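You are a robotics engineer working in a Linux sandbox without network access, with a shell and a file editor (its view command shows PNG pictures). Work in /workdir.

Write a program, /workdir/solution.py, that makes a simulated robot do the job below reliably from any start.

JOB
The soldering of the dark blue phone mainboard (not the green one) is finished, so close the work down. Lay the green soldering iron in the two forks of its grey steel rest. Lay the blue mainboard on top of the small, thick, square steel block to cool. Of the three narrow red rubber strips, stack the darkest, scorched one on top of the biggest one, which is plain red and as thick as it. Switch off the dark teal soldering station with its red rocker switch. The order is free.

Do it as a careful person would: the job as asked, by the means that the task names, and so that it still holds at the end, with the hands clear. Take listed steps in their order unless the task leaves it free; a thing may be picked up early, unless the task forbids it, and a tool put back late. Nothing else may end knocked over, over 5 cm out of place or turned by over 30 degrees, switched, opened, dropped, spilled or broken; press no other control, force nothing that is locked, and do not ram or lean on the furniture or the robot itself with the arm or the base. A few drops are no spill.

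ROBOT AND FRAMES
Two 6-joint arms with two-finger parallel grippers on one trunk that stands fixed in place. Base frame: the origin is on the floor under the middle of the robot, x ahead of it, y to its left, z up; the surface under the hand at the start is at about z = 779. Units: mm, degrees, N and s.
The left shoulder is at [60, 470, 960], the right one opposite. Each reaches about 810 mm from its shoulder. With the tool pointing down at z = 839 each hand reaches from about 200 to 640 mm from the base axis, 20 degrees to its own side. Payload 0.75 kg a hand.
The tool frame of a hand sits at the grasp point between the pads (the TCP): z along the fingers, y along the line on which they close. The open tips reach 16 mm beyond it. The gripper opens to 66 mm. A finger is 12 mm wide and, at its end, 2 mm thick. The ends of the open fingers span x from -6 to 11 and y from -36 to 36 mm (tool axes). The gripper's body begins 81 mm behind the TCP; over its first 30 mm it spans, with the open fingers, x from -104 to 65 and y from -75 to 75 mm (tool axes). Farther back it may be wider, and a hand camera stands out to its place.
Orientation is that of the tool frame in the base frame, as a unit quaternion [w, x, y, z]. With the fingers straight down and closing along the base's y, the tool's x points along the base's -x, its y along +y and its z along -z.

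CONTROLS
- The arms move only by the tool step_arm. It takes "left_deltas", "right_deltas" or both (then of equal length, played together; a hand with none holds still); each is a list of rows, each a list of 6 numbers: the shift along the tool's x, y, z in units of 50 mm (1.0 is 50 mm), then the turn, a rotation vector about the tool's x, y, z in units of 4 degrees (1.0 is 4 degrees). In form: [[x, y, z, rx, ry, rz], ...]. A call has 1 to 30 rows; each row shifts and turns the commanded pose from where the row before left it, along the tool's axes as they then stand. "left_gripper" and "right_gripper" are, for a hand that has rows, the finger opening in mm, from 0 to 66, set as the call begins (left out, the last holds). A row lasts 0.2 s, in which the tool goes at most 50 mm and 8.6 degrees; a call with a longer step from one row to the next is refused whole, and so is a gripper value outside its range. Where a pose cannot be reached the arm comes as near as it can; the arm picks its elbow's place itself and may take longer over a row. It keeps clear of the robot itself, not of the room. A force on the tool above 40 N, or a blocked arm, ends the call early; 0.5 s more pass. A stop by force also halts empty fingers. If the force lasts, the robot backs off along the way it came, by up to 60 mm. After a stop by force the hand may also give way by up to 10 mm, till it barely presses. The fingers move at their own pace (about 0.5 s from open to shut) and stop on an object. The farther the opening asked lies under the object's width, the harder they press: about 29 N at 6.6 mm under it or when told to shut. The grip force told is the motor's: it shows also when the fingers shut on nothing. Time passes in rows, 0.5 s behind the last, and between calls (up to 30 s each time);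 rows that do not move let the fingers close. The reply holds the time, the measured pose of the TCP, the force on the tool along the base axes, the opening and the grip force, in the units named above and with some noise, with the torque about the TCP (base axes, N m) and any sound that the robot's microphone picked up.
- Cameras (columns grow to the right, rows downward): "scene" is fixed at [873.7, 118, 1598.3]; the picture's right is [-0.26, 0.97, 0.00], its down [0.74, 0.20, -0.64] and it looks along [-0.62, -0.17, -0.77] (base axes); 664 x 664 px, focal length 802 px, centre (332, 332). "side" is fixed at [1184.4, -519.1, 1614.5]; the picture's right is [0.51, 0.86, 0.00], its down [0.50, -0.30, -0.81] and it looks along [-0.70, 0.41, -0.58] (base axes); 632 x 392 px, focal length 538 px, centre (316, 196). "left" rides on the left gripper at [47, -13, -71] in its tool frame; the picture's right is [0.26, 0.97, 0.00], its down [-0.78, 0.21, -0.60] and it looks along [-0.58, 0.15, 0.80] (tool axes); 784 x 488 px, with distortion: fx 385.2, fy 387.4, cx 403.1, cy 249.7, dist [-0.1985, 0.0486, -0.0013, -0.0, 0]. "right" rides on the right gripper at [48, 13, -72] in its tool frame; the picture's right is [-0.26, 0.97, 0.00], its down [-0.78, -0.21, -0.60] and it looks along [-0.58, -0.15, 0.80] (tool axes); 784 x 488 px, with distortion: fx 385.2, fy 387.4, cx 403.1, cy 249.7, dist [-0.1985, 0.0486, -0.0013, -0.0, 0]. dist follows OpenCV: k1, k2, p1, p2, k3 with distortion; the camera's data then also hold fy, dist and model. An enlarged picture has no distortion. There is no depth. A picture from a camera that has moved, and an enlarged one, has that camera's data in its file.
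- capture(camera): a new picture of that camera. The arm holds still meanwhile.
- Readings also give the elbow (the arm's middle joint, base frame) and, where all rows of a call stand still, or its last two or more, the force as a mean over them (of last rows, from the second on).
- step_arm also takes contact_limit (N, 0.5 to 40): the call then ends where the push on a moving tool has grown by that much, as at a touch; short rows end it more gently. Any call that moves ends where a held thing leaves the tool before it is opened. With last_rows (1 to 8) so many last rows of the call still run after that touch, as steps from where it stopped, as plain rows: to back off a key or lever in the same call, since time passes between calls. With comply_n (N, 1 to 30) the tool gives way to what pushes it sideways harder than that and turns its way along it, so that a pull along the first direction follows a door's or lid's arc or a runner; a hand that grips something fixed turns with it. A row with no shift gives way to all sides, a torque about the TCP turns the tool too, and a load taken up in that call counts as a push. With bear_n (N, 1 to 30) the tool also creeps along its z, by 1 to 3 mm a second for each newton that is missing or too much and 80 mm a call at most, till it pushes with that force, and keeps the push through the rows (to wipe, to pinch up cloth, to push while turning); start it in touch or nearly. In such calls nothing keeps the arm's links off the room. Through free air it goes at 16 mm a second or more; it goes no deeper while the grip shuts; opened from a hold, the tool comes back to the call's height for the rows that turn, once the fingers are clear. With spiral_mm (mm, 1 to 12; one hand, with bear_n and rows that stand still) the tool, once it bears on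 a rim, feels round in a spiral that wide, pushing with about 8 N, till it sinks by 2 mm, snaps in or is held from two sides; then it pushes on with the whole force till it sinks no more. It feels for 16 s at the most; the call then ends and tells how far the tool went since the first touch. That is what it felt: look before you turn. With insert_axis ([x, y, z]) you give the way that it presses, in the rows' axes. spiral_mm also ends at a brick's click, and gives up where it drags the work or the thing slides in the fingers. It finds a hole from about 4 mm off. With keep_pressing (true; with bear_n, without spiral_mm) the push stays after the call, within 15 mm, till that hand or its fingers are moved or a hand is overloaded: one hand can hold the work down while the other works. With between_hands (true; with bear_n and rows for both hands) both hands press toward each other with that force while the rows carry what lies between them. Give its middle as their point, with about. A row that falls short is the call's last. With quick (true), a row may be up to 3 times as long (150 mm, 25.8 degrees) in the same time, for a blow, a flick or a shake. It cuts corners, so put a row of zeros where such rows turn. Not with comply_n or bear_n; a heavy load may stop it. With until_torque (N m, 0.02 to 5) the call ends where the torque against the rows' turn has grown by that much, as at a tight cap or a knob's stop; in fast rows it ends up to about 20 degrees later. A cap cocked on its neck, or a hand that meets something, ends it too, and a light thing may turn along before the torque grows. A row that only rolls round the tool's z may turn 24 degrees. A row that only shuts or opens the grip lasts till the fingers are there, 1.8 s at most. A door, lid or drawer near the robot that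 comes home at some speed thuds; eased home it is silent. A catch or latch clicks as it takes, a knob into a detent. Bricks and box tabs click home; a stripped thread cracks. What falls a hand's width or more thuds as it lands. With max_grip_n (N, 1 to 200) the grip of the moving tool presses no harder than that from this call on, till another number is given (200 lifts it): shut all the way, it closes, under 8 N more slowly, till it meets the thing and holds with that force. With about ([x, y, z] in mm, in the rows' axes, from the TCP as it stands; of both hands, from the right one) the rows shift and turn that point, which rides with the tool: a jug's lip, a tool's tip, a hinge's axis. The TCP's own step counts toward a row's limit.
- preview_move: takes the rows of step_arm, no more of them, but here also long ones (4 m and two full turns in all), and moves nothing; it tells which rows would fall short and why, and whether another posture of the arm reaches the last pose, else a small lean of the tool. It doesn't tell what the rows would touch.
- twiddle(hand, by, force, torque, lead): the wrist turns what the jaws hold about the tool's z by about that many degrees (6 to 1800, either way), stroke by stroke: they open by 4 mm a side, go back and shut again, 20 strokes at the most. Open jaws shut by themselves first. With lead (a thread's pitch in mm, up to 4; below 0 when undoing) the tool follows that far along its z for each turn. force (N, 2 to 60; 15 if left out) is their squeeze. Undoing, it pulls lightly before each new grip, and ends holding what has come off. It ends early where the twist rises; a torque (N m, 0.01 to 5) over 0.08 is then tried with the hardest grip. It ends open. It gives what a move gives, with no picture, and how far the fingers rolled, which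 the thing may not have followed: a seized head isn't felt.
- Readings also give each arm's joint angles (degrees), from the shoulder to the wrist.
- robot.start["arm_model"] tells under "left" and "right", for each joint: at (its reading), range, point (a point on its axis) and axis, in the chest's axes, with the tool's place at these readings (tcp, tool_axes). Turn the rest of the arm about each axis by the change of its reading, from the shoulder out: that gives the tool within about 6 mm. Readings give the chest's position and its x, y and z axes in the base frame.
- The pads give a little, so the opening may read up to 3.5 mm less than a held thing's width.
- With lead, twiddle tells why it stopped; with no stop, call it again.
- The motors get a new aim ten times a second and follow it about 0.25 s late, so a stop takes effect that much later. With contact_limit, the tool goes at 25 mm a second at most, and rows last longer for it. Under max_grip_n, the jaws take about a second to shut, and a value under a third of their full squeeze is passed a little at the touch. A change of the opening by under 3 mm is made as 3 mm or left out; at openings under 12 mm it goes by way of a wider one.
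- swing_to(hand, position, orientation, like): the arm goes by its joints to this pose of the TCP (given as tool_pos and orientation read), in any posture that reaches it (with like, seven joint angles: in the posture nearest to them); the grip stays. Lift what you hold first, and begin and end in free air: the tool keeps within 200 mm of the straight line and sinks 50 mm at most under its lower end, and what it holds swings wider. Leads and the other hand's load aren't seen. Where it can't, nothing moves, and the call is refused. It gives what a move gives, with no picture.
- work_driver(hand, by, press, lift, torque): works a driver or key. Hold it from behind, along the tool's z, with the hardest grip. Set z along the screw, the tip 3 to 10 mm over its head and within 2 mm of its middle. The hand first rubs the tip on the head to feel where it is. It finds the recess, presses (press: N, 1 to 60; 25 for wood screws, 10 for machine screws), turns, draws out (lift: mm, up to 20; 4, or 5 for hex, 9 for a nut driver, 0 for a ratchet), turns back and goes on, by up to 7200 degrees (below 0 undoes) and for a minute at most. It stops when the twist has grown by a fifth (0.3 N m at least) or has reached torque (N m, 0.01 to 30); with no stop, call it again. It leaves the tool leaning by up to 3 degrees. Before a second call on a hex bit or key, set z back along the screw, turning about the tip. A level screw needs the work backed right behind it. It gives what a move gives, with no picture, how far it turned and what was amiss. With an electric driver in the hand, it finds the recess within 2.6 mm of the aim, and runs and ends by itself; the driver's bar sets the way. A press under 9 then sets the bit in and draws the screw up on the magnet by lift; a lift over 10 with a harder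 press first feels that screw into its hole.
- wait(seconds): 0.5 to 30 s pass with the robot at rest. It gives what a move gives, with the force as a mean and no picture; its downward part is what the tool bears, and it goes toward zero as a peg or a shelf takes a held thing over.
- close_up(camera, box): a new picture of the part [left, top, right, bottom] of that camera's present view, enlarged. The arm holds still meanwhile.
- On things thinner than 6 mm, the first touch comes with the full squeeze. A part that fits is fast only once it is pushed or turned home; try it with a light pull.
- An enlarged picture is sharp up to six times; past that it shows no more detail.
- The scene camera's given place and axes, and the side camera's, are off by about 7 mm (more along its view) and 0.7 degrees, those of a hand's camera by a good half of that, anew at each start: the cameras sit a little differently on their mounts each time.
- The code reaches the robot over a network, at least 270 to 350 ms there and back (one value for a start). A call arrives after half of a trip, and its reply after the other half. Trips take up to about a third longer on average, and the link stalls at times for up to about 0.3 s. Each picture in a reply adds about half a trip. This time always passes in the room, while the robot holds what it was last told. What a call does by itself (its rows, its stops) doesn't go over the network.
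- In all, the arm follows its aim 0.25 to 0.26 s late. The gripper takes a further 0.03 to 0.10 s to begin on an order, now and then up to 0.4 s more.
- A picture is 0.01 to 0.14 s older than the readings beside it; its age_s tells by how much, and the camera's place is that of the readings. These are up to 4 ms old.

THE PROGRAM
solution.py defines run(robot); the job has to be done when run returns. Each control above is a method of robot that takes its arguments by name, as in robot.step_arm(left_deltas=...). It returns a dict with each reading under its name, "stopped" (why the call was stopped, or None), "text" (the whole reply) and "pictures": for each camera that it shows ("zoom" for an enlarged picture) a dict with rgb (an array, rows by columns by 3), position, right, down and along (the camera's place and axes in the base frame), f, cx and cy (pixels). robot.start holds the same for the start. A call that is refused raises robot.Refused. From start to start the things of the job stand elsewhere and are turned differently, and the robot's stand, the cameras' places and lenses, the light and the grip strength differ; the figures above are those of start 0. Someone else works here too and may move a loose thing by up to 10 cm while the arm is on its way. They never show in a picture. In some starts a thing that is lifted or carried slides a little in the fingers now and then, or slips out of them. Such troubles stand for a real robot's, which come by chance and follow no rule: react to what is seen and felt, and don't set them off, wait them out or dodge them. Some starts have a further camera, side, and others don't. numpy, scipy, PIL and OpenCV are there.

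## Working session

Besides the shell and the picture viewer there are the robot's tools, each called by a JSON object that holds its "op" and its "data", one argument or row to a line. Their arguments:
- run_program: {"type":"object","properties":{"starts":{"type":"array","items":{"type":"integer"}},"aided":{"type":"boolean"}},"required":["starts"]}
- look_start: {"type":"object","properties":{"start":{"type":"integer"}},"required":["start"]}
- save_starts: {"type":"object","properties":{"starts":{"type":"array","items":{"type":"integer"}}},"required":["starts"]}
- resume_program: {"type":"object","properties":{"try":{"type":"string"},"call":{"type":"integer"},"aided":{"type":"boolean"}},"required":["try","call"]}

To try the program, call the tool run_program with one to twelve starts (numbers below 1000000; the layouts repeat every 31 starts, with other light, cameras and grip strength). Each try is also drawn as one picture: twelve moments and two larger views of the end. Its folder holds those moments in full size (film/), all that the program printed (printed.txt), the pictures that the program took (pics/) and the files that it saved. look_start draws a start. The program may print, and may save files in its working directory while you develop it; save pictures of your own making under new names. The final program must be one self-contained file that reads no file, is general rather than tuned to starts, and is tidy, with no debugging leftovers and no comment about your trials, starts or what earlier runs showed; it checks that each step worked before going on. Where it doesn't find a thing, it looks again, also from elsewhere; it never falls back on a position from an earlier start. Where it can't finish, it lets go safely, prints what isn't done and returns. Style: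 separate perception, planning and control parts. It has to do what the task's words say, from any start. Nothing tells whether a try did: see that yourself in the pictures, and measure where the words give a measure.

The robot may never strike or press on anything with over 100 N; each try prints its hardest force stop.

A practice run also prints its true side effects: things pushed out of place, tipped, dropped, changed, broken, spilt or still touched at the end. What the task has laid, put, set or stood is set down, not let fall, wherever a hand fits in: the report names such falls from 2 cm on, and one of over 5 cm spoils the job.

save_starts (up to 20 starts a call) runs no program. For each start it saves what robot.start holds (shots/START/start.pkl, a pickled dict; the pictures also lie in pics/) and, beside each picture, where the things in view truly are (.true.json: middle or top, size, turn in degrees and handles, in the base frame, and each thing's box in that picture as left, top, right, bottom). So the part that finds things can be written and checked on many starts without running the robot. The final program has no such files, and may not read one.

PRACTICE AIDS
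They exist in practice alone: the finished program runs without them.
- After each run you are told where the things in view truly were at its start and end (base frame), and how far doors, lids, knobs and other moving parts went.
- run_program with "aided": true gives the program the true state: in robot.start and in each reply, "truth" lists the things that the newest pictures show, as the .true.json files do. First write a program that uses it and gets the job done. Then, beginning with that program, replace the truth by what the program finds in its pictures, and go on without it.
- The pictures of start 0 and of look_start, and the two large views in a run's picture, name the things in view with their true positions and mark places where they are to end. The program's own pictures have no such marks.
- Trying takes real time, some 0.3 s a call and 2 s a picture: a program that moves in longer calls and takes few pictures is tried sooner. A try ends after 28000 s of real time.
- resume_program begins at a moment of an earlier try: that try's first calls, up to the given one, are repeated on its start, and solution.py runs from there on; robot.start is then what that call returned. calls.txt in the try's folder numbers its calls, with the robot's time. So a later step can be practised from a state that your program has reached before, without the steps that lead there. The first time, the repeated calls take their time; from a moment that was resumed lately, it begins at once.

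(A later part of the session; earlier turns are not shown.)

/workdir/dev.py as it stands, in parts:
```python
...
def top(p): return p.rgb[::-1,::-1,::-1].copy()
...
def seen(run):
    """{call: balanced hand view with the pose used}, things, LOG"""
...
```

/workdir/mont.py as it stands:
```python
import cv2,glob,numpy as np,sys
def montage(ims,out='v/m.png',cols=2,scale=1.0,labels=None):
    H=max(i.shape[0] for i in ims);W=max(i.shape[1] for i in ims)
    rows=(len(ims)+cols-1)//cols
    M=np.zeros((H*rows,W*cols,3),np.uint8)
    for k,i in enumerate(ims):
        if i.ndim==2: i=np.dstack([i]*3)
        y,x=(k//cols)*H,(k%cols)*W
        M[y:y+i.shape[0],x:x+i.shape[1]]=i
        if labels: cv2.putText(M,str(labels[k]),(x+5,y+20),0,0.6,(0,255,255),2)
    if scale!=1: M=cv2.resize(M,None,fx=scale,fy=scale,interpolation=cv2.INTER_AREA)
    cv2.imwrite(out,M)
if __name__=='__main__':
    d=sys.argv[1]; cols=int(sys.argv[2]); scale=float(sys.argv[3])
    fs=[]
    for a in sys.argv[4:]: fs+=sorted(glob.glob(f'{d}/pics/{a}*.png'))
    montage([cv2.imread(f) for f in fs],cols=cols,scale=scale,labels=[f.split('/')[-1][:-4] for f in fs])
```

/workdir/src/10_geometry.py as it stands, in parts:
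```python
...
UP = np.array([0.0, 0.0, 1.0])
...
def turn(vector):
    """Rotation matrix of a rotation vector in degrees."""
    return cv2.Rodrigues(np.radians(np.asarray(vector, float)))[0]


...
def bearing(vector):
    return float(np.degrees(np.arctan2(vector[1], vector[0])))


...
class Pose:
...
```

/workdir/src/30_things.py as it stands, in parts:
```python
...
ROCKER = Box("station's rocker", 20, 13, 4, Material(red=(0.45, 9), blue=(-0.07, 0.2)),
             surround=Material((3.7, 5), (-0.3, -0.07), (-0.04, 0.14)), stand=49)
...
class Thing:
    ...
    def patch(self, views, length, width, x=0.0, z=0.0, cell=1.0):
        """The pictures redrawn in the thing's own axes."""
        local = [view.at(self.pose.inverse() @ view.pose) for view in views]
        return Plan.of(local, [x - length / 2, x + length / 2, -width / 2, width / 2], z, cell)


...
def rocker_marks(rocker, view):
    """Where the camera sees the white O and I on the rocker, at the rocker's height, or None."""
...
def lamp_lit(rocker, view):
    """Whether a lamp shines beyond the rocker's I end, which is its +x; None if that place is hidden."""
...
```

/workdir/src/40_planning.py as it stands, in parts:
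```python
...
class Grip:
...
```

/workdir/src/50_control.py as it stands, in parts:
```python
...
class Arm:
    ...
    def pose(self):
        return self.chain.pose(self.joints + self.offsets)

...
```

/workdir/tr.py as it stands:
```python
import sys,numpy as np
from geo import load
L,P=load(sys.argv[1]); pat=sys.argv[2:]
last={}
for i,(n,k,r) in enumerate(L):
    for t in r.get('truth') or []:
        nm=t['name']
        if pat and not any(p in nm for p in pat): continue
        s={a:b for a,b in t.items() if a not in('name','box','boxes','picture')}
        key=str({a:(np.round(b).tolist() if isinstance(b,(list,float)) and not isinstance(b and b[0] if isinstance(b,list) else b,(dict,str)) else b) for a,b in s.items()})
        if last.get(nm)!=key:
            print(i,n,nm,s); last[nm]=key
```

{"op": "run_program", "data": {
  "starts": [5,10,11,12,13,14,15,17],
  "aided": true
}}

```text
start 5: the program ran to its end; ended at 362 s after 227 calls; force stops 0; side effects: none; picture: runs/014_start5/film.png
truly, at the start (base frame, mm): soldering iron middle [271.0, 3.0, 795.0], turned -101.0 degrees; iron rest top [297.0, -155.0, 804.0], turned -90.0 degrees; blue phone mainboard middle [274.0, 135.0, 790.0], turned -90.0 degrees; steel bench block middle [281.0, 217.0, 793.0], turned -90.0 degrees; scorched rubber block middle [311.0, 125.0, 792.0], turned -90.0 degrees; long rubber block middle [367.0, 225.0, 787.0], turned 0.0 degrees; soldering station switch middle [556.0, -118.0, 830.0], turned to 12.0 degrees (shut -12.0, open 12.0); wide rubber offcut middle [340.0, -54.0, 785.0], turned 0.0 degrees; flat file middle [362.0, -52.0, 789.0], turned -83.0 degrees; tin heat shield middle [342.0, 23.0, 788.0], turned -90.0 degrees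; tweezers arm middle [361.0, 23.0, 793.0], turned to -0.0 degrees (shut 0.0, open 5.0); iron rest middle [297.0, -155.0, 800.0], turned 0.0 degrees; curved tweezers middle [363.0, 32.0, 792.0], turned -55.0 degrees; black key flex middle [391.0, -50.0, 783.0], turned -94.0 degrees; small lithium cell middle [391.0, 19.0, 790.0], turned -140.0 degrees; key flex strip middle [358.0, 53.0, 788.0], turned -42.0 degrees
truly, at the end (base frame, mm): soldering iron middle [298.0, -139.0, 811.0], turned -90.0 degrees; iron rest top [297.0, -155.0, 804.0], turned -90.0 degrees; blue phone mainboard middle [281.0, 216.0, 805.0], turned -90.0 degrees; steel bench block middle [281.0, 217.0, 793.0], turned -90.0 degrees; scorched rubber block middle [369.0, 226.0, 794.0], turned 177.0 degrees; long rubber block middle [368.0, 224.0, 787.0], turned 0.0 degrees; soldering station switch middle [556.0, -118.0, 830.0], turned to -12.0 degrees (shut -12.0, open 12.0); charger switch middle [490.0, 575.0, 987.0], turned to -12.0 degrees (shut -12.0, open 12.0); heating plate switch middle [308.0, -582.0, 827.0], turned to -12.0 degrees (shut -12.0, open 12.0); heating plate dial middle [305.0, -515.0, 836.0], turned to 0.0 degrees (shut 0.0, open 240.0); screen heating plate middle [400.0, -540.0, 806.0], turned -90.0 degrees; green antenna board middle [237.0, 487.0, 782.0], turned -60.0 degrees; sponge middle [325.0, 770.0, 792.0]; earbud case lid middle [318.0, 416.0, 823.0], turned to -0.0 degrees (shut 0.0, open 105.0); cut piece of backlight plate middle [262.0, 470.0, 780.0], turned -24.0 degrees; red supply lead middle [338.0, 390.0, 832.0]
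truly, parts that move: soldering station switch turns from -12 (shut) to 12 (open) degrees: 12 at the start, -12 to 12 on the way, -12 at the end; tweezers arm turns from 0 (shut) to 5 (open) degrees: -0 at the start, -0 to -0 on the way, -0 at the end; charger switch turns from -12 (shut) to 12 (open) degrees: -12 at the start, -12 to -12 on the way, -12 at the end; heating plate switch turns from -12 (shut) to 12 (open) degrees: -12 at the start, -12 to -12 on the way, -12 at the end; heating plate dial turns from 0 (shut) to 240 (open) degrees: 0 at the start, 0 to 0 on the way, 0 at the end; earbud case lid turns from 0 (shut) to 105 (open) degrees: -0 at the start, -0 to -0 on the way, -0 at the end; curing box lid turns from 0 (shut) to 100 (open) degrees: -0 at the start, -0 to -0 on the way, -0 at the end; curing box button slides from 0 (shut) to 2 (open) mm: -0 at the start, -0 to -0 on the way, -0 at the end
All done.

start 10: the program ran to its end; ended at 309 s after 188 calls; force stops 0; side effects: none; picture: runs/014_start10/film.png
truly, at the start (base frame, mm): soldering iron middle [271.0, -47.0, 795.0], turned -101.0 degrees; iron rest top [297.0, -205.0, 804.0], turned -90.0 degrees; blue phone mainboard middle [274.0, 85.0, 790.0], turned -90.0 degrees; steel bench block middle [281.0, 167.0, 793.0], turned -90.0 degrees; scorched rubber block middle [311.0, 75.0, 792.0], turned -90.0 degrees; long rubber block middle [367.0, 175.0, 787.0], turned 0.0 degrees; soldering station switch middle [556.0, -168.0, 830.0], turned to 12.0 degrees (shut -12.0, open 12.0); curing box lid middle [384.0, -271.0, 815.0], turned to -0.0 degrees (shut 0.0, open 100.0); iron rest middle [297.0, -205.0, 800.0], turned 0.0 degrees; wide rubber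 offcut middle [340.0, -104.0, 785.0], turned 0.0 degrees; flat file middle [362.0, -102.0, 789.0], turned -83.0 degrees; black key flex middle [391.0, -100.0, 783.0], turned -94.0 degrees; paper warranty label middle [416.0, -174.0, 784.0], its own corners [[397.0, -162.0, 784.0], [418.0, -196.0, 782.0], [435.0, -185.0, 783.0], [415.0, -151.0, 784.0]], 100% lying open; spare part pack middle [431.0, -155.0, 782.0], turned 0.0 degrees; tweezers arm middle [361.0, -27.0, 793.0], turned to -0.0 degrees (shut 0.0, open 5.0); connector bracket middle [411.0, -84.0, 784.0], turned -98.0 degrees
truly, at the end (base frame, mm): soldering iron middle [295.0, -188.0, 811.0], turned -91.0 degrees; iron rest top [297.0, -205.0, 804.0], turned -90.0 degrees; blue phone mainboard middle [279.0, 166.0, 805.0], turned -89.0 degrees; steel bench block middle [281.0, 167.0, 793.0], turned -90.0 degrees; scorched rubber block middle [368.0, 177.0, 794.0], turned 178.0 degrees; long rubber block middle [368.0, 174.0, 787.0], turned 0.0 degrees; soldering station switch middle [556.0, -168.0, 830.0], turned to -12.0 degrees (shut -12.0, open 12.0); charger switch middle [490.0, 525.0, 987.0], turned to -12.0 degrees (shut -12.0, open 12.0); heating plate dial middle [305.0, -565.0, 836.0], turned to 0.0 degrees (shut 0.0, open 240.0); heating plate switch middle [308.0, -632.0, 827.0], turned to -12.0 degrees (shut -12.0, open 12.0); lid middle [310.0, 890.0, 923.0], turned -90.0 degrees; sponge middle [325.0, 720.0, 792.0]; screen heating plate middle [400.0, -590.0, 806.0], turned -90.0 degrees; green antenna board middle [237.0, 437.0, 782.0], turned -60.0 degrees; cut piece of backlight plate middle [262.0, 420.0, 780.0], turned -24.0 degrees; earbud case lid middle [318.0, 366.0, 823.0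], turned to -0.0 degrees (shut 0.0, open 105.0)
truly, parts that move: soldering station switch turns from -12 (shut) to 12 (open) degrees: 12 at the start, -12 to 12 on the way, -12 at the end; curing box lid turns from 0 (shut) to 100 (open) degrees: -0 at the start, -0 to -0 on the way, -0 at the end; tweezers arm turns from 0 (shut) to 5 (open) degrees: -0 at the start, -0 to -0 on the way, -0 at the end; charger switch turns from -12 (shut) to 12 (open) degrees: -12 at the start, -12 to -12 on the way, -12 at the end; heating plate dial turns from 0 (shut) to 240 (open) degrees: 0 at the start, 0 to 0 on the way, 0 at the end; heating plate switch turns from -12 (shut) to 12 (open) degrees: -12 at the start, -12 to -12 on the way, -12 at the end; ultrasonic cleaner button slides from 0 (shut) to 2 (open) mm: -0 at the start, -0 to -0 on the way, -0 at the end; earbud case lid turns from 0 (shut) to 105 (open) degrees: -0 at the start, -0 to -0 on the way, -0 at the end
All done.

start 11: the program ran to its end; ended at 321 s after 198 calls; force stops 0; side effects: none; picture: runs/014_start11/film.png
truly, at the start (base frame, mm): soldering iron middle [271.0, 3.0, 795.0], turned -101.0 degrees; iron rest top [297.0, -155.0, 804.0], turned -90.0 degrees; blue phone mainboard middle [274.0, 135.0, 790.0], turned -90.0 degrees; steel bench block middle [281.0, 217.0, 793.0], turned -90.0 degrees; scorched rubber block middle [311.0, 125.0, 792.0], turned -90.0 degrees; long rubber block middle [367.0, 225.0, 787.0], turned 0.0 degrees; soldering station switch middle [556.0, -118.0, 830.0], turned to 12.0 degrees (shut -12.0, open 12.0); wide rubber offcut middle [340.0, -54.0, 785.0], turned 0.0 degrees; iron rest middle [297.0, -155.0, 800.0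], turned 0.0 degrees; flat file middle [362.0, -52.0, 789.0], turned -83.0 degrees; tin heat shield middle [342.0, 23.0, 788.0], turned -90.0 degrees; tweezers arm middle [361.0, 23.0, 793.0], turned to -0.0 degrees (shut 0.0, open 5.0); curing box lid middle [384.0, -221.0, 815.0], turned to -0.0 degrees (shut 0.0, open 100.0); black key flex middle [391.0, -50.0, 783.0], turned -94.0 degrees; curved tweezers middle [363.0, 32.0, 792.0], turned -55.0 degrees; small lithium cell middle [391.0, 19.0, 790.0], turned -140.0 degrees
truly, at the end (base frame, mm): soldering iron middle [293.0, -138.0, 811.0], turned -88.0 degrees; iron rest top [297.0, -155.0, 804.0], turned -90.0 degrees; blue phone mainboard middle [282.0, 216.0, 805.0], turned -89.0 degrees; steel bench block middle [281.0, 217.0, 793.0], turned -90.0 degrees; scorched rubber block middle [366.0, 224.0, 794.0], turned 178.0 degrees; long rubber block middle [367.0, 226.0, 787.0], turned 0.0 degrees; soldering station switch middle [556.0, -118.0, 830.0], turned to -12.0 degrees (shut -12.0, open 12.0); charger switch middle [490.0, 575.0, 987.0], turned to -12.0 degrees (shut -12.0, open 12.0); heating plate switch middle [307.0, -582.0, 827.0], turned to -12.0 degrees (shut -12.0, open 12.0); heating plate dial middle [305.0, -515.0, 836.0], turned to 0.0 degrees (shut 0.0, open 240.0); screen heating plate middle [400.0, -540.0, 806.0], turned -90.0 degrees; sponge middle [325.0, 770.0, 792.0]; earbud case lid middle [318.0, 416.0, 823.0], turned to -0.0 degrees (shut 0.0, open 105.0); cut piece of backlight plate middle [262.0, 470.0, 780.0], turned -24.0 degrees; lid middle [310.0, 940.0, 923.0], turned -90.0 degrees; earbud charging case middle [318.0, 416.0, 808.0], turned -112.0 degrees
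truly, parts that move: soldering station switch turns from -12 (shut) to 12 (open) degrees: 12 at the start, -12 to 12 on the way, -12 at the end; tweezers arm turns from 0 (shut) to 5 (open) degrees: -0 at the start, -0 to -0 on the way, -0 at the end; curing box lid turns from 0 (shut) to 100 (open) degrees: -0 at the start, -0 to -0 on the way, -0 at the end; charger switch turns from -12 (shut) to 12 (open) degrees: -12 at the start, -12 to -12 on the way, -12 at the end; heating plate switch turns from -12 (shut) to 12 (open) degrees: -12 at the start, -12 to -12 on the way, -12 at the end; heating plate dial turns from 0 (shut) to 240 (open) degrees: 0 at the start, 0 to 0 on the way, 0 at the end; earbud case lid turns from 0 (shut) to 105 (open) degrees: -0 at the start, -0 to -0 on the way, -0 at the end; curing box button slides from 0 (shut) to 2 (open) mm: -0 at the start, -0 to -0 on the way, -0 at the end
Trouble: the left arm stopped short: stopped in row 7 (left hand): the held thing left the tool; the commanded pose is now the measured one
All done.

start 12: the program ran to its end; ended at 307 s after 178 calls; force stops 0; side effects: none; picture: runs/014_start12/film.png
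truly, at the start (base frame, mm): soldering iron middle [271.0, -47.0, 795.0], turned -101.0 degrees; iron rest top [297.0, -205.0, 804.0], turned -90.0 degrees; blue phone mainboard middle [274.0, 85.0, 790.0], turned -90.0 degrees; steel bench block middle [281.0, 167.0, 793.0], turned -90.0 degrees; scorched rubber block middle [311.0, 75.0, 792.0], turned -90.0 degrees; long rubber block middle [367.0, 175.0, 787.0], turned 0.0 degrees; soldering station switch middle [556.0, -168.0, 830.0], turned to 12.0 degrees (shut -12.0, open 12.0); red soldering pad middle [322.0, 20.0, 785.0], turned -92.0 degrees; key flex strip middle [358.0, 3.0, 788.0], turned -42.0 degrees; silicone work mat middle [364.0, 34.0, 784.0], turned -92.0 degrees; tin heat shield middle [342.0, -27.0, 788.0], turned -90.0 degrees; tweezers arm middle [361.0, -27.0, 793.0], turned to -0.0 degrees (shut 0.0, open 5.0); earpiece speaker middle [407.0, 56.0, 789.0], turned -66.0 degrees; curved tweezers middle [363.0, -18.0, 792.0], turned -55.0 degrees; charging board middle [303.0, 214.0, 781.0], turned -28.0 degrees; plastic pry stick middle [427.0, 43.0, 790.0], turned -28.0 degrees
truly, at the end (base frame, mm): soldering iron middle [296.0, -189.0, 811.0], turned -90.0 degrees; iron rest top [297.0, -205.0, 804.0], turned -90.0 degrees; blue phone mainboard middle [281.0, 166.0, 805.0], turned -89.0 degrees; steel bench block middle [281.0, 167.0, 793.0], turned -90.0 degrees; scorched rubber block middle [366.0, 174.0, 794.0], turned 178.0 degrees; long rubber block middle [368.0, 174.0, 787.0], turned 0.0 degrees; soldering station switch middle [556.0, -168.0, 830.0], turned to -12.0 degrees (shut -12.0, open 12.0); heating plate dial middle [305.0, -565.0, 836.0], turned to 0.0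 degrees (shut 0.0, open 240.0); heating plate switch middle [308.0, -632.0, 827.0], turned to -12.0 degrees (shut -12.0, open 12.0); lid middle [310.0, 890.0, 923.0], turned -90.0 degrees; sponge middle [325.0, 720.0, 792.0]; screen heating plate middle [400.0, -590.0, 806.0], turned -90.0 degrees; green antenna board middle [237.0, 437.0, 782.0], turned -60.0 degrees; distilled water bottle middle [310.0, 890.0, 854.0], turned -90.0 degrees; cut piece of backlight plate middle [262.0, 420.0, 780.0], turned -24.0 degrees; earbud case lid middle [318.0, 366.0, 823.0], turned to -0.0 degrees (shut 0.0, open 105.0)
truly, parts that move: soldering station switch turns from -12 (shut) to 12 (open) degrees: 12 at the start, -12 to 12 on the way, -12 at the end; tweezers arm turns from 0 (shut) to 5 (open) degrees: -0 at the start, -0 to -0 on the way, -0 at the end; curing box lid turns from 0 (shut) to 100 (open) degrees: -0 at the start, -0 to -0 on the way, -0 at the end; heating plate dial turns from 0 (shut) to 240 (open) degrees: 0 at the start, 0 to 0 on the way, 0 at the end; heating plate switch turns from -12 (shut) to 12 (open) degrees: -12 at the start, -12 to -12 on the way, -12 at the end; earbud case lid turns from 0 (shut) to 105 (open) degrees: -0 at the start, -0 to -0 on the way, -0 at the end; curing box button slides from 0 (shut) to 2 (open) mm: -0 at the start, -0 to -0 on the way, -0 at the end; temperature dial turns from 0 (shut) to 240 (open) degrees: 120 at the start, 120 to 120 on the way, 120 at the end
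All done.

start 13: the program ran to its end; ended at 354 s after 211 calls; force stops 0; side effects: none; picture: runs/014_start13/film.png
truly, at the start (base frame, mm): soldering iron middle [271.0, 3.0, 795.0], turned -101.0 degrees; iron rest top [297.0, -155.0, 804.0], turned -90.0 degrees; blue phone mainboard middle [274.0, 135.0, 790.0], turned -90.0 degrees; steel bench block middle [281.0, 217.0, 793.0], turned -90.0 degrees; scorched rubber block middle [311.0, 125.0, 792.0], turned -90.0 degrees; long rubber block middle [367.0, 225.0, 787.0], turned 0.0 degrees; soldering station switch middle [556.0, -118.0, 830.0], turned to 12.0 degrees (shut -12.0, open 12.0); wide rubber offcut middle [340.0, -54.0, 785.0], turned 0.0 degrees; flat file middle [362.0, -52.0, 789.0], turned -83.0 degrees; iron rest middle [297.0, -155.0, 800.0], turned 0.0 degrees; red soldering pad middle [322.0, 70.0, 785.0], turned -92.0 degrees; earpiece speaker middle [407.0, 106.0, 789.0], turned -66.0 degrees; silicone work mat middle [364.0, 84.0, 784.0], turned -92.0 degrees; white ear tip middle [432.0, 152.0, 789.0], turned -87.0 degrees; tin heat shield middle [342.0, 23.0, 788.0], turned -90.0 degrees; tweezers arm middle [361.0, 23.0, 793.0], turned to -0.0 degrees (shut 0.0, open 5.0)
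truly, at the end (base frame, mm): soldering iron middle [292.0, -138.0, 811.0], turned -89.0 degrees; iron rest top [297.0, -155.0, 804.0], turned -90.0 degrees; blue phone mainboard middle [283.0, 215.0, 805.0], turned -89.0 degrees; steel bench block middle [281.0, 217.0, 793.0], turned -90.0 degrees; scorched rubber block middle [376.0, 223.0, 794.0], turned 177.0 degrees; long rubber block middle [369.0, 224.0, 787.0], turned 0.0 degrees; soldering station switch middle [556.0, -118.0, 830.0], turned to -12.0 degrees (shut -12.0, open 12.0); heating plate switch middle [308.0, -582.0, 827.0], turned to -12.0 degrees (shut -12.0, open 12.0); heating plate dial middle [305.0, -515.0, 836.0], turned to 0.0 degrees (shut 0.0, open 240.0); green antenna board middle [237.0, 487.0, 782.0], turned -60.0 degrees; sponge middle [325.0, 770.0, 792.0]; earbud case lid middle [318.0, 416.0, 823.0], turned to -0.0 degrees (shut 0.0, open 105.0); cut piece of backlight plate middle [262.0, 470.0, 780.0], turned -24.0 degrees; white supply lead middle [351.0, 380.0, 844.0]; red supply lead middle [338.0, 390.0, 832.0]; beige supply lead middle [359.0, 388.0, 840.0]
truly, parts that move: soldering station switch turns from -12 (shut) to 12 (open) degrees: 12 at the start, -12 to 12 on the way, -12 at the end; tweezers arm turns from 0 (shut) to 5 (open) degrees: -0 at the start, -0 to -0 on the way, -0 at the end; curing box lid turns from 0 (shut) to 100 (open) degrees: -0 at the start, -0 to -0 on the way, -0 at the end; heating plate switch turns from -12 (shut) to 12 (open) degrees: -12 at the start, -12 to -12 on the way, -12 at the end; heating plate dial turns from 0 (shut) to 240 (open) degrees: 0 at the start, 0 to 0 on the way, 0 at the end; earbud case lid turns from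 0 (shut) to 105 (open) degrees: -0 at the start, -0 to -0 on the way, -0 at the end; curing box button slides from 0 (shut) to 2 (open) mm: -0 at the start, -0 to -0 on the way, -0 at the end; temperature dial turns from 0 (shut) to 240 (open) degrees: 120 at the start, 120 to 120 on the way, 120 at the end
All done.

start 14: the program ran to its end; ended at 296 s after 184 calls; force stops 0; side effects: none; picture: runs/014_start14/film.png
truly, at the start (base frame, mm): soldering iron middle [271.0, 3.0, 795.0], turned -101.0 degrees; iron rest top [297.0, -155.0, 804.0], turned -90.0 degrees; blue phone mainboard middle [274.0, 135.0, 790.0], turned -90.0 degrees; steel bench block middle [281.0, 217.0, 793.0], turned -90.0 degrees; scorched rubber block middle [311.0, 125.0, 792.0], turned -90.0 degrees; long rubber block middle [367.0, 225.0, 787.0], turned 0.0 degrees; soldering station switch middle [556.0, -118.0, 830.0], turned to 12.0 degrees (shut -12.0, open 12.0); wide rubber offcut middle [340.0, -54.0, 785.0], turned 0.0 degrees; flat file middle [362.0, -52.0, 789.0], turned -83.0 degrees; tin heat shield middle [342.0, 23.0, 788.0], turned -90.0 degrees; tweezers arm middle [361.0, 23.0, 793.0], turned to -0.0 degrees (shut 0.0, open 5.0); iron rest middle [297.0, -155.0, 800.0], turned 0.0 degrees; curved tweezers middle [363.0, 32.0, 792.0], turned -55.0 degrees; black key flex middle [391.0, -50.0, 783.0], turned -94.0 degrees; small lithium cell middle [391.0, 19.0, 790.0], turned -140.0 degrees; key flex strip middle [358.0, 53.0, 788.0], turned -42.0 degrees
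truly, at the end (base frame, mm): soldering iron middle [297.0, -141.0, 811.0], turned -89.0 degrees; iron rest top [297.0, -155.0, 804.0], turned -90.0 degrees; blue phone mainboard middle [281.0, 219.0, 805.0], turned -90.0 degrees; steel bench block middle [281.0, 217.0, 793.0], turned -90.0 degrees; scorched rubber block middle [366.0, 227.0, 794.0], turned 177.0 degrees; long rubber block middle [368.0, 224.0, 787.0], turned 0.0 degrees; soldering station switch middle [556.0, -118.0, 830.0], turned to -12.0 degrees (shut -12.0, open 12.0); heating plate switch middle [308.0, -582.0, 827.0], turned to -12.0 degrees (shut -12.0, open 12.0); heating plate dial middle [305.0, -515.0, 836.0], turned to 0.0 degrees (shut 0.0, open 240.0); green antenna board middle [237.0, 487.0, 782.0], turned -60.0 degrees; earbud case lid middle [318.0, 416.0, 823.0], turned to -0.0 degrees (shut 0.0, open 105.0); sponge middle [325.0, 770.0, 792.0]; cut piece of backlight plate middle [262.0, 470.0, 780.0], turned -24.0 degrees; screen heating plate middle [400.0, -540.0, 806.0], turned -90.0 degrees; white supply lead middle [351.0, 380.0, 844.0]; red supply lead middle [338.0, 390.0, 832.0]
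truly, parts that move: soldering station switch turns from -12 (shut) to 12 (open) degrees: 12 at the start, -12 to 12 on the way, -12 at the end; tweezers arm turns from 0 (shut) to 5 (open) degrees: -0 at the start, -0 to -0 on the way, -0 at the end; heating plate switch turns from -12 (shut) to 12 (open) degrees: -12 at the start, -12 to -12 on the way, -12 at the end; heating plate dial turns from 0 (shut) to 240 (open) degrees: 0 at the start, 0 to 0 on the way, 0 at the end; earbud case lid turns from 0 (shut) to 105 (open) degrees: -0 at the start, -0 to -0 on the way, -0 at the end; curing box lid turns from 0 (shut) to 100 (open) degrees: -0 at the start, -0 to -0 on the way, -0 at the end; curing box button slides from 0 (shut) to 2 (open) mm: -0 at the start, -0 to -0 on the way, -0 at the end; temperature dial turns from 0 (shut) to 240 (open) degrees: 120 at the start, 120 to 120 on the way, 120 at the end
All done.

start 15: the program ran to its end; ended at 296 s after 181 calls; force stops 0; side effects: none; picture: runs/014_start15/film.png
truly, at the start (base frame, mm): soldering iron middle [271.0, 3.0, 795.0], turned -101.0 degrees; iron rest top [297.0, -155.0, 804.0], turned -90.0 degrees; blue phone mainboard middle [274.0, 135.0, 790.0], turned -90.0 degrees; steel bench block middle [281.0, 217.0, 793.0], turned -90.0 degrees; scorched rubber block middle [311.0, 125.0, 792.0], turned -90.0 degrees; long rubber block middle [367.0, 225.0, 787.0], turned 0.0 degrees; soldering station switch middle [556.0, -118.0, 830.0], turned to 12.0 degrees (shut -12.0, open 12.0); red soldering pad middle [322.0, 70.0, 785.0], turned -92.0 degrees; earpiece speaker middle [407.0, 106.0, 789.0], turned -66.0 degrees; silicone work mat middle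 [364.0, 84.0, 784.0], turned -92.0 degrees; key flex strip middle [358.0, 53.0, 788.0], turned -42.0 degrees; white ear tip middle [432.0, 152.0, 789.0], turned -87.0 degrees; earbud cell middle [425.0, 154.0, 785.0], turned -101.0 degrees; taped sensor middle [425.0, 142.0, 785.0], turned -94.0 degrees; plastic pry stick middle [427.0, 93.0, 790.0], turned -28.0 degrees; tweezers arm middle [361.0, 23.0, 793.0], turned to -0.0 degrees (shut 0.0, open 5.0)
truly, at the end (base frame, mm): soldering iron middle [296.0, -140.0, 811.0], turned -90.0 degrees; iron rest top [297.0, -155.0, 804.0], turned -90.0 degrees; blue phone mainboard middle [280.0, 216.0, 805.0], turned -90.0 degrees; steel bench block middle [281.0, 217.0, 793.0], turned -90.0 degrees; scorched rubber block middle [366.0, 224.0, 794.0], turned 177.0 degrees; long rubber block middle [368.0, 224.0, 787.0], turned 0.0 degrees; soldering station switch middle [556.0, -118.0, 830.0], turned to -12.0 degrees (shut -12.0, open 12.0); heating plate switch middle [307.0, -582.0, 827.0], turned to -12.0 degrees (shut -12.0, open 12.0); heating plate dial middle [305.0, -515.0, 836.0], turned to 0.0 degrees (shut 0.0, open 240.0); green antenna board middle [237.0, 486.0, 782.0], turned -60.0 degrees; earbud case lid middle [318.0, 416.0, 823.0], turned to -0.0 degrees (shut 0.0, open 105.0); cut piece of backlight plate middle [262.0, 470.0, 780.0], turned -24.0 degrees; sponge middle [325.0, 770.0, 792.0]; screen heating plate middle [400.0, -540.0, 806.0], turned -90.0 degrees; red supply lead middle [338.0, 390.0, 832.0]; white supply lead middle [351.0, 380.0, 844.0]
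truly, parts that move: soldering station switch turns from -12 (shut) to 12 (open) degrees: 12 at the start, -12 to 12 on the way, -12 at the end; tweezers arm turns from 0 (shut) to 5 (open) degrees: -0 at the start, -0 to -0 on the way, -0 at the end; heating plate switch turns from -12 (shut) to 12 (open) degrees: -12 at the start, -12 to -12 on the way, -12 at the end; heating plate dial turns from 0 (shut) to 240 (open) degrees: 0 at the start, 0 to 0 on the way, 0 at the end; earbud case lid turns from 0 (shut) to 105 (open) degrees: -0 at the start, -0 to -0 on the way, -0 at the end; curing box lid turns from 0 (shut) to 100 (open) degrees: -0 at the start, -0 to -0 on the way, -0 at the end; curing box button slides from 0 (shut) to 2 (open) mm: -0 at the start, -0 to -0 on the way, -0 at the end; temperature dial turns from 0 (shut) to 240 (open) degrees: 120 at the start, 120 to 120 on the way, 120 at the end
All done.

start 17: the program ran to its end; ended at 292 s after 188 calls; force stops 0; side effects: none; picture: runs/014_start17/film.png
truly, at the start (base frame, mm): soldering iron middle [271.0, 3.0, 795.0], turned -101.0 degrees; iron rest top [297.0, -155.0, 804.0], turned -90.0 degrees; blue phone mainboard middle [274.0, 135.0, 790.0], turned -90.0 degrees; steel bench block middle [281.0, 217.0, 793.0], turned -90.0 degrees; scorched rubber block middle [311.0, 125.0, 792.0], turned -90.0 degrees; long rubber block middle [367.0, 225.0, 787.0], turned 0.0 degrees; soldering station switch middle [556.0, -118.0, 830.0], turned to 12.0 degrees (shut -12.0, open 12.0); tan supply lead middle [365.0, 378.0, 845.0]; white supply lead middle [351.0, 380.0, 844.0]; iron rest middle [297.0, -155.0, 800.0], turned 0.0 degrees; wide rubber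 offcut middle [340.0, -54.0, 785.0], turned 0.0 degrees; beige supply lead middle [359.0, 388.0, 840.0]; white ear tip middle [432.0, 152.0, 789.0], turned -87.0 degrees; flat file middle [362.0, -52.0, 789.0], turned -83.0 degrees; earbud cell middle [425.0, 154.0, 785.0], turned -101.0 degrees; taped sensor middle [425.0, 142.0, 785.0], turned -94.0 degrees
truly, at the end (base frame, mm): soldering iron middle [296.0, -137.0, 811.0], turned -90.0 degrees; iron rest top [297.0, -155.0, 804.0], turned -90.0 degrees; blue phone mainboard middle [280.0, 218.0, 805.0], turned -90.0 degrees; steel bench block middle [281.0, 217.0, 793.0], turned -90.0 degrees; scorched rubber block middle [366.0, 227.0, 794.0], turned 177.0 degrees; long rubber block middle [367.0, 225.0, 787.0], turned 0.0 degrees; soldering station switch middle [556.0, -118.0, 830.0], turned to -12.0 degrees (shut -12.0, open 12.0); charger switch middle [490.0, 575.0, 987.0], turned to -12.0 degrees (shut -12.0, open 12.0); heating plate switch middle [307.0, -582.0, 827.0], turned to -12.0 degrees (shut -12.0, open 12.0); heating plate dial middle [305.0, -515.0, 836.0], turned to 0.0 degrees (shut 0.0, open 240.0); green antenna board middle [237.0, 486.0, 782.0], turned -60.0 degrees; screen heating plate middle [400.0, -540.0, 806.0], turned -90.0 degrees; earbud case lid middle [318.0, 416.0, 823.0], turned to -0.0 degrees (shut 0.0, open 105.0); cut piece of backlight plate middle [262.0, 470.0, 780.0], turned -24.0 degrees; sponge middle [325.0, 770.0, 792.0]; red supply lead middle [338.0, 390.0, 832.0]
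truly, parts that move: soldering station switch turns from -12 (shut) to 12 (open) degrees: 12 at the start, -12 to 12 on the way, -12 at the end; charger switch turns from -12 (shut) to 12 (open) degrees: -12 at the start, -12 to -12 on the way, -12 at the end; curing box lid turns from 0 (shut) to 100 (open) degrees: -0 at the start, -0 to -0 on the way, -0 at the end; tweezers arm turns from 0 (shut) to 5 (open) degrees: -0 at the start, -0 to -0 on the way, -0 at the end; heating plate switch turns from -12 (shut) to 12 (open) degrees: -12 at the start, -12 to -12 on the way, -12 at the end; heating plate dial turns from 0 (shut) to 240 (open) degrees: 0 at the start, 0 to 0 on the way, 0 at the end; earbud case lid turns from 0 (shut) to 105 (open) degrees: -0 at the start, -0 to -0 on the way, -0 at the end; curing box button slides from 0 (shut) to 2 (open) mm: -0 at the start, -0 to -0 on the way, -0 at the end
All done.
```

```bash
cd /workdir && cat > brief.sh <<'E'
#!/bin/sh
# brief notes of a run
grep -E "$2" $1/notes.txt | sed -e 's/Grip(hand=//; s/hold=array//; s/the commanded pose.*//; s/arm stopped short: //' | cut -c1-${3:-150}
E
chmod +x brief.sh; for s in 5 10 11 12 13 14 15 17; do echo "== $s: $(grep -cE 'search' runs/014_start$s/notes.txt) searches; first: $(grep ' first' runs/014_start$s/notes.txt | sed -e 's/.*score \([0-9.]*\).*/\1/; s/.*None/None/' | tr '\n' ' ') glow $(grep glow runs/014_start$s/notes.txt | awk '{printf "%.2f ", $3}')"; done; ./brief.sh runs/014_start13 "touch|placed|hold |search|shut"; echo;  ./brief.sh runs/014_start11 "TROUBLE|shut"
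```

```text
== 5: 0 searches; first: 0.38 0.90 0.69 0.72 0.74 0.42 0.72  glow 2.52 0.31 2.47 0.26 0.30 
== 10: 0 searches; first: 0.49 0.55 0.65 0.78 0.73 0.62 0.76  glow 0.72 0.33 
== 11: 1 searches; first: 0.43 0.53 0.64 0.77 0.70 0.49 0.66  glow 0.34 
== 12: 0 searches; first: 0.41 0.90 0.44 0.78 0.72 0.30 0.57  glow 0.33 
== 13: 0 searches; first: 0.28 0.90 0.66 0.69 0.67 0.37 0.75  glow 2.56 2.58 0.28 
== 14: 0 searches; first: 0.54 0.74 0.58 0.64 0.65 0.46 0.68  glow 0.42 
== 15: 0 searches; first: 0.27 0.89 0.46 0.56 0.81 0.27 0.79  glow 0.32 
== 17: 0 searches; first: 0.37 0.87 0.71 0.66 0.69 0.59 0.65  glow 0.34 
35   placed [140.5  28.8 -16.   11.1   0. ]
53   touch 8.7/5 7.6/5 6.2/6 5.1/6 3.6/6 2.3/5 1.3/6 -0.6/5 -1.8/5 -2.5/9 -2.6/10 [-0.6  0.9  2.6 -0.1  0.   0.1]
60   no touch 6.3/5 5.6/5 2.9/6 2.3/6 0.8/5 -0.5/6 [ 0.1 -1.2  0.5 -0.3  0.2  0.1]
62   shut 10.5 33.5
66   hold [ 6.7  0.2 -5.7] [-0.1 -4.  -0.7] 10.5
69   hold [ 7.5  0.1 -5.4] [-0.3 -5.4 -0.6] 10.5
79   touch 6.1/6 5.8/8 4.8/9 4.4/9 2.9/9 1.5/8 0.5/8 -0.4/10 -0.4/12 [-0.4 -1.6  0.4 -0.2  0.1 -0.1]
84   placed [ 1.5  4.5 -0.   0.5  0. ]
121   placed [ 48.8 103.7  -2.   87.3   0. ]
136   touch 7.4/6 6.4/6 4.8/6 3.6/6 1.8/6 1.5/6 -0.0/5 -1.4/6 -2.8/6 -3.0/11 -3.0/12 [ 0.8 -0.4  3.   0.1  0.1  0.1]
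143   no touch 4.6/3 3.3/4 2.4/5 0.7/6 0.4/6 -0.6/6 [-0.1 -1.9  0.6  0.1  0.3 -0.5]
145   shut 24.3 11.8
150   hold [-23.6  -0.   -2.3] [ 0.1 -9.3 -1.5] 24.3
159   touch 7.2/8 5.7/8 4.3/8 3.1/8 1.8/8 0.8/9 0.6/10 0.5/13 [-0.8  0.4 -0.5  0.   0.1 -0. ]
164   placed [-10.3   2.5   0.    0.8   0. ]
168   placed [ -7.2 -81.5 -15.    1.9   0. ]
183   touch 9.1/7 7.2/6 6.3/4 5.2/6 3.1/6 1.8/6 0.8/7 0.3/6 -1.2/7 -1.4/13 [-1.1 -0.1  1.4 -0.  -0.  -0.1]
185   shut 40.5 12.2
188   hold [ 5.5 -1.4 -1.5] [-0.6  0.8 -1.4] 40.5
190   hold [ 6.  -0.7 -1.5] [-0.8 -1.4  0.6] 40.5
201   touch 6.4/6 5.6/7 3.4/5 2.7/7 1.0/7 -0.4/7 -0.7/9 -0.8/15 [-0.6  0.2  0.8  0.2  0.2 -0.1]
206   placed [ 1.2 -2.9  0.   0.8  0. ]

64   shut 10.4 32.9
130   shut 24.5 10.8
169   shut 40.7 12.1
176 TROUBLE the left stopped in row 7 (left hand): the held thing left the tool; 
```

```bash
cd /workdir && python3 tr.py runs/014_start13 "scorched" | cut -d' ' -f1,6-9,15-18 | tail -16; python3 tr.py runs/014_start13 "soldering iron" | cut -d' ' -f1,5-8,14-17 | tail -12
```

```text
0 {'centre': [311.0, 125.0, 792.0], -90.0, 'tilt': 0, 'foot_top_z':
146 {'centre': [311.0, 123.0, 817.0], -90.0, 'tilt': 22, 'foot_top_z':
147 {'centre': [405.0, 175.0, 815.0], 178.0, 'tilt': 22, 'foot_top_z':
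148 {'centre': [405.0, 176.0, 815.0], 178.0, 'tilt': 22, 'foot_top_z':
149 {'centre': [363.0, 226.0, 817.0], 178.0, 'tilt': 21, 'foot_top_z':
151 {'centre': [373.0, 225.0, 816.0], 178.0, 'tilt': 21, 'foot_top_z':
152 {'centre': [376.0, 224.0, 798.0], 177.0, 'tilt': 5, 'foot_top_z':
153 {'centre': [376.0, 224.0, 797.0], 177.0, 'tilt': 4, 'foot_top_z':
154 {'centre': [376.0, 224.0, 796.0], 177.0, 'tilt': 3, 'foot_top_z':
155 {'centre': [376.0, 224.0, 796.0], 177.0, 'tilt': 2, 'foot_top_z':
156 {'centre': [376.0, 224.0, 795.0], 177.0, 'tilt': 1, 'foot_top_z':
157 {'centre': [376.0, 224.0, 794.0], 177.0, 'tilt': 0, 'foot_top_z':
159 {'centre': [377.0, 224.0, 794.0], 177.0, 'tilt': 0, 'foot_top_z':
160 {'centre': [376.0, 224.0, 795.0], 177.0, 'tilt': 0, 'foot_top_z':
161 {'centre': [376.0, 223.0, 794.0], 177.0, 'tilt': 0, 'foot_top_z':
75 {'centre': [297.0, -139.0, 815.0], -89.0, 'tilt': 6, 'foot_top_z':
75 cord {'centre': [450.0, -187.0, [355.0, -143.0, 800.0], [300.0,
76 {'centre': [297.0, -138.0, 813.0], -89.0, 'tilt': 5, 'foot_top_z':
76 cord {'centre': [450.0, -187.0, [355.0, -143.0, 799.0], [300.0,
77 {'centre': [297.0, -138.0, 812.0], -89.0, 'tilt': 4, 'foot_top_z':
77 cord {'centre': [450.0, -187.0, [355.0, -143.0, 799.0], [300.0,
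78 {'centre': [297.0, -138.0, 811.0], -89.0, 'tilt': 4, 'foot_top_z':
78 cord {'centre': [450.0, -187.0, [355.0, -143.0, 798.0], [300.0,
79 {'centre': [297.0, -138.0, 810.0], -89.0, 'tilt': 4, 'foot_top_z':
80 {'centre': [297.0, -138.0, 811.0], -89.0, 'tilt': 4, 'foot_top_z':
81 {'centre': [292.0, -138.0, 811.0], -89.0, 'tilt': 45, 'foot_top_z':
81 cord {'centre': [449.0, -187.0, [358.0, -141.0, 797.0], [295.0,
```

```bash
cd /workdir && ./brief.sh runs/014_start5 "glow|lit|press|ring|marks" 110; cat > tl.py <<'E'
from dev import *
import re
ims=[];lab=[]
for run in sys.argv[1:]:
    V,T,L=seen(run)
    rk=[t for t in T if 'rocker' in t[2]][0]
    rocker=Thing(ROCKER,Pose(rk[3],rk[4]))
    for i in [int(l.split()[0]) for l in open(run+'/notes.txt') if ' marks' in l]:
        v=V[i]; m=rocker_marks(rocker,v)
        if m is None: continue
        axis = rocker.pose.R[:, 0] * np.sign(rocker.pose.R[:, 0] @ (m[1] - m[0]))
        r=Thing(ROCKER, Pose(m.mean(0), turn(bearing(axis) * UP)))
        if v.pose.p[2]<945: continue
        got=[]
        note=lambda *a:got.append(a[1])
        res=lamp_lit(r,v)
        p=r.patch([v],76,60,x=21,z=-4,cell=0.5); ims.append(top(p)); lab.append('%s:%d %s'%(run.split('start')[1],i,'%.2f'%got[0] if got else None))
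montage(ims,cols=8,scale=1.5,labels=lab)
E
python3 tl.py runs/014_start5 runs/014_start13 runs/014_start14 runs/014_start10 runs/014_start11 runs/014_start12
```

```text
33   first soldering iron [272.6 -24.3 794.7] yaw 77 tilt 5 score 0.90 shown 1.00 (0.95 0.91 1.00)
37   confirm soldering iron [272.3 -20.6 794.3] yaw 79 tilt 0 score 0.81 shown 1.00 (0.95 0.75 1.00)
40   confirm soldering iron [273.3 -18.3 794.3] yaw 79 tilt 0 score 0.99 shown 0.78 (0.99 0.99 1.00)
43   confirm soldering iron [273.3 -18.5 794.3] yaw 79 tilt 0 score 0.98 shown 0.77 (0.99 0.99 1.00)
61   confirm soldering iron [274.1 -17.1 794. ] yaw 79 tilt 0 score 0.97 shown 0.80 (0.97 0.99 1.00)
66   held soldering iron [ 303.5 -101.8  837.7] yaw 90 tilt 2 score 0.98 shown 0.67 (0.99 0.99 1.00)
68   held soldering iron [ 304.5 -160.   837.8] yaw 91 tilt 1 score 0.98 shown 0.66 (0.99 0.99 1.00)
81   confirm soldering iron [ 304.6 -161.1  810.3] yaw 91 tilt 0 score 0.94 shown 1.00 (0.96 0.95 1.00)
83   marks [[ 564.  -114.6  833. ]
83   lit None
85   marks [[ 563.3 -113.9  833. ]
85   ring [ 561.3 -114.8  836.3] 0.04911914497283503
89   press [ 1.3 -1.2 -6.1 -0.4  0.6 -0.3] 4.4 
90   press [ 0.8 -1.  -3.2 -0.4  0.6 -0.3] 5.9 
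91   press [ 0.8 -1.3 -0.5 -0.3  0.7 -0.3] 5.2 
92   press [ 1.8 -1.2  3.  -0.3  0.6 -0.3] 5.6 click
95   marks [[ 560.1 -114.9  833. ]
95 glow 2.515678308454754
97   marks [[ 558.8 -114.9  833. ]
97 glow 0.3053816495511814
97   lit False
99   marks [[ 560.1 -114.3  833. ]
99   ring [ 559.2 -114.7  833.4] 0.5789307840941443
104   press [-0.2 -2.3 -3.1 -0.4  0.2  0.2] 5.7 
105   press [-0.2 -2.6 -0.  -0.5  0.2  0.2] 6.5 
106   press [-0.4 -2.5  0.1 -0.5  0.3  0.2] 10.1 
107   press [-0.4 -2.5  0.3 -0.5  0.4  0.2] 15.0 
108   press [-0.5 -2.5  0.2 -0.6  0.6  0.2] 18.1 
109   press [-0.6 -2.5  0.2 -0.7  0.7  0.3] 19.8 
110   press [-0.7 -2.5  0.2 -0.8  0.8  0.3] 22.4 
111   press [-1.1 -2.5  0.3 -0.8  0.8  0.3] 24.6 
114   marks [[ 560.9 -114.4  833. ]
114 glow 2.474435349920705
116   marks [[ 559.8 -114.5  833. ]
116 glow 0.2634174504521498
116   lit False
118   marks [[ 560.5 -114.3  833. ]
118   ring [ 560.6 -114.3  832.3] 0.282251192215803
121   press [ 0.9 -0.6 -1.5 -0.1  0.4 -0.3] 5.5 
122   press [ 0.8 -0.7 -1.  -0.1  0.3 -0.2] 10.1 
123   press [ 0.7 -0.8 -1.  -0.2  0.4 -0.2] 12.8 
124   press [ 0.5 -0.8 -0.8 -0.3  0.5 -0.2] 17.2 
125   press [ 0.4 -0.8 -0.8 -0.3  0.5 -0.1] 19.6 
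126   press [ 0.2 -1.  -0.8 -0.3  0.6 -0.1] 22.6 
127   press [ 0.2 -0.9 -0.9 -0.4  0.9 -0.1] 23.5 
128   press [ 0.2 -0.9 -0.8 -0.7  1.2 -0.1] 25.2 
131   marks [[ 560.7 -114.1  833. ]
131 glow 0.30466040898619884
225   final soldering iron [ 306.3 -161.6  810.3] yaw 91 tilt 0 score 0.43 shown 1.00 (0.92 0.12 0.99)
```

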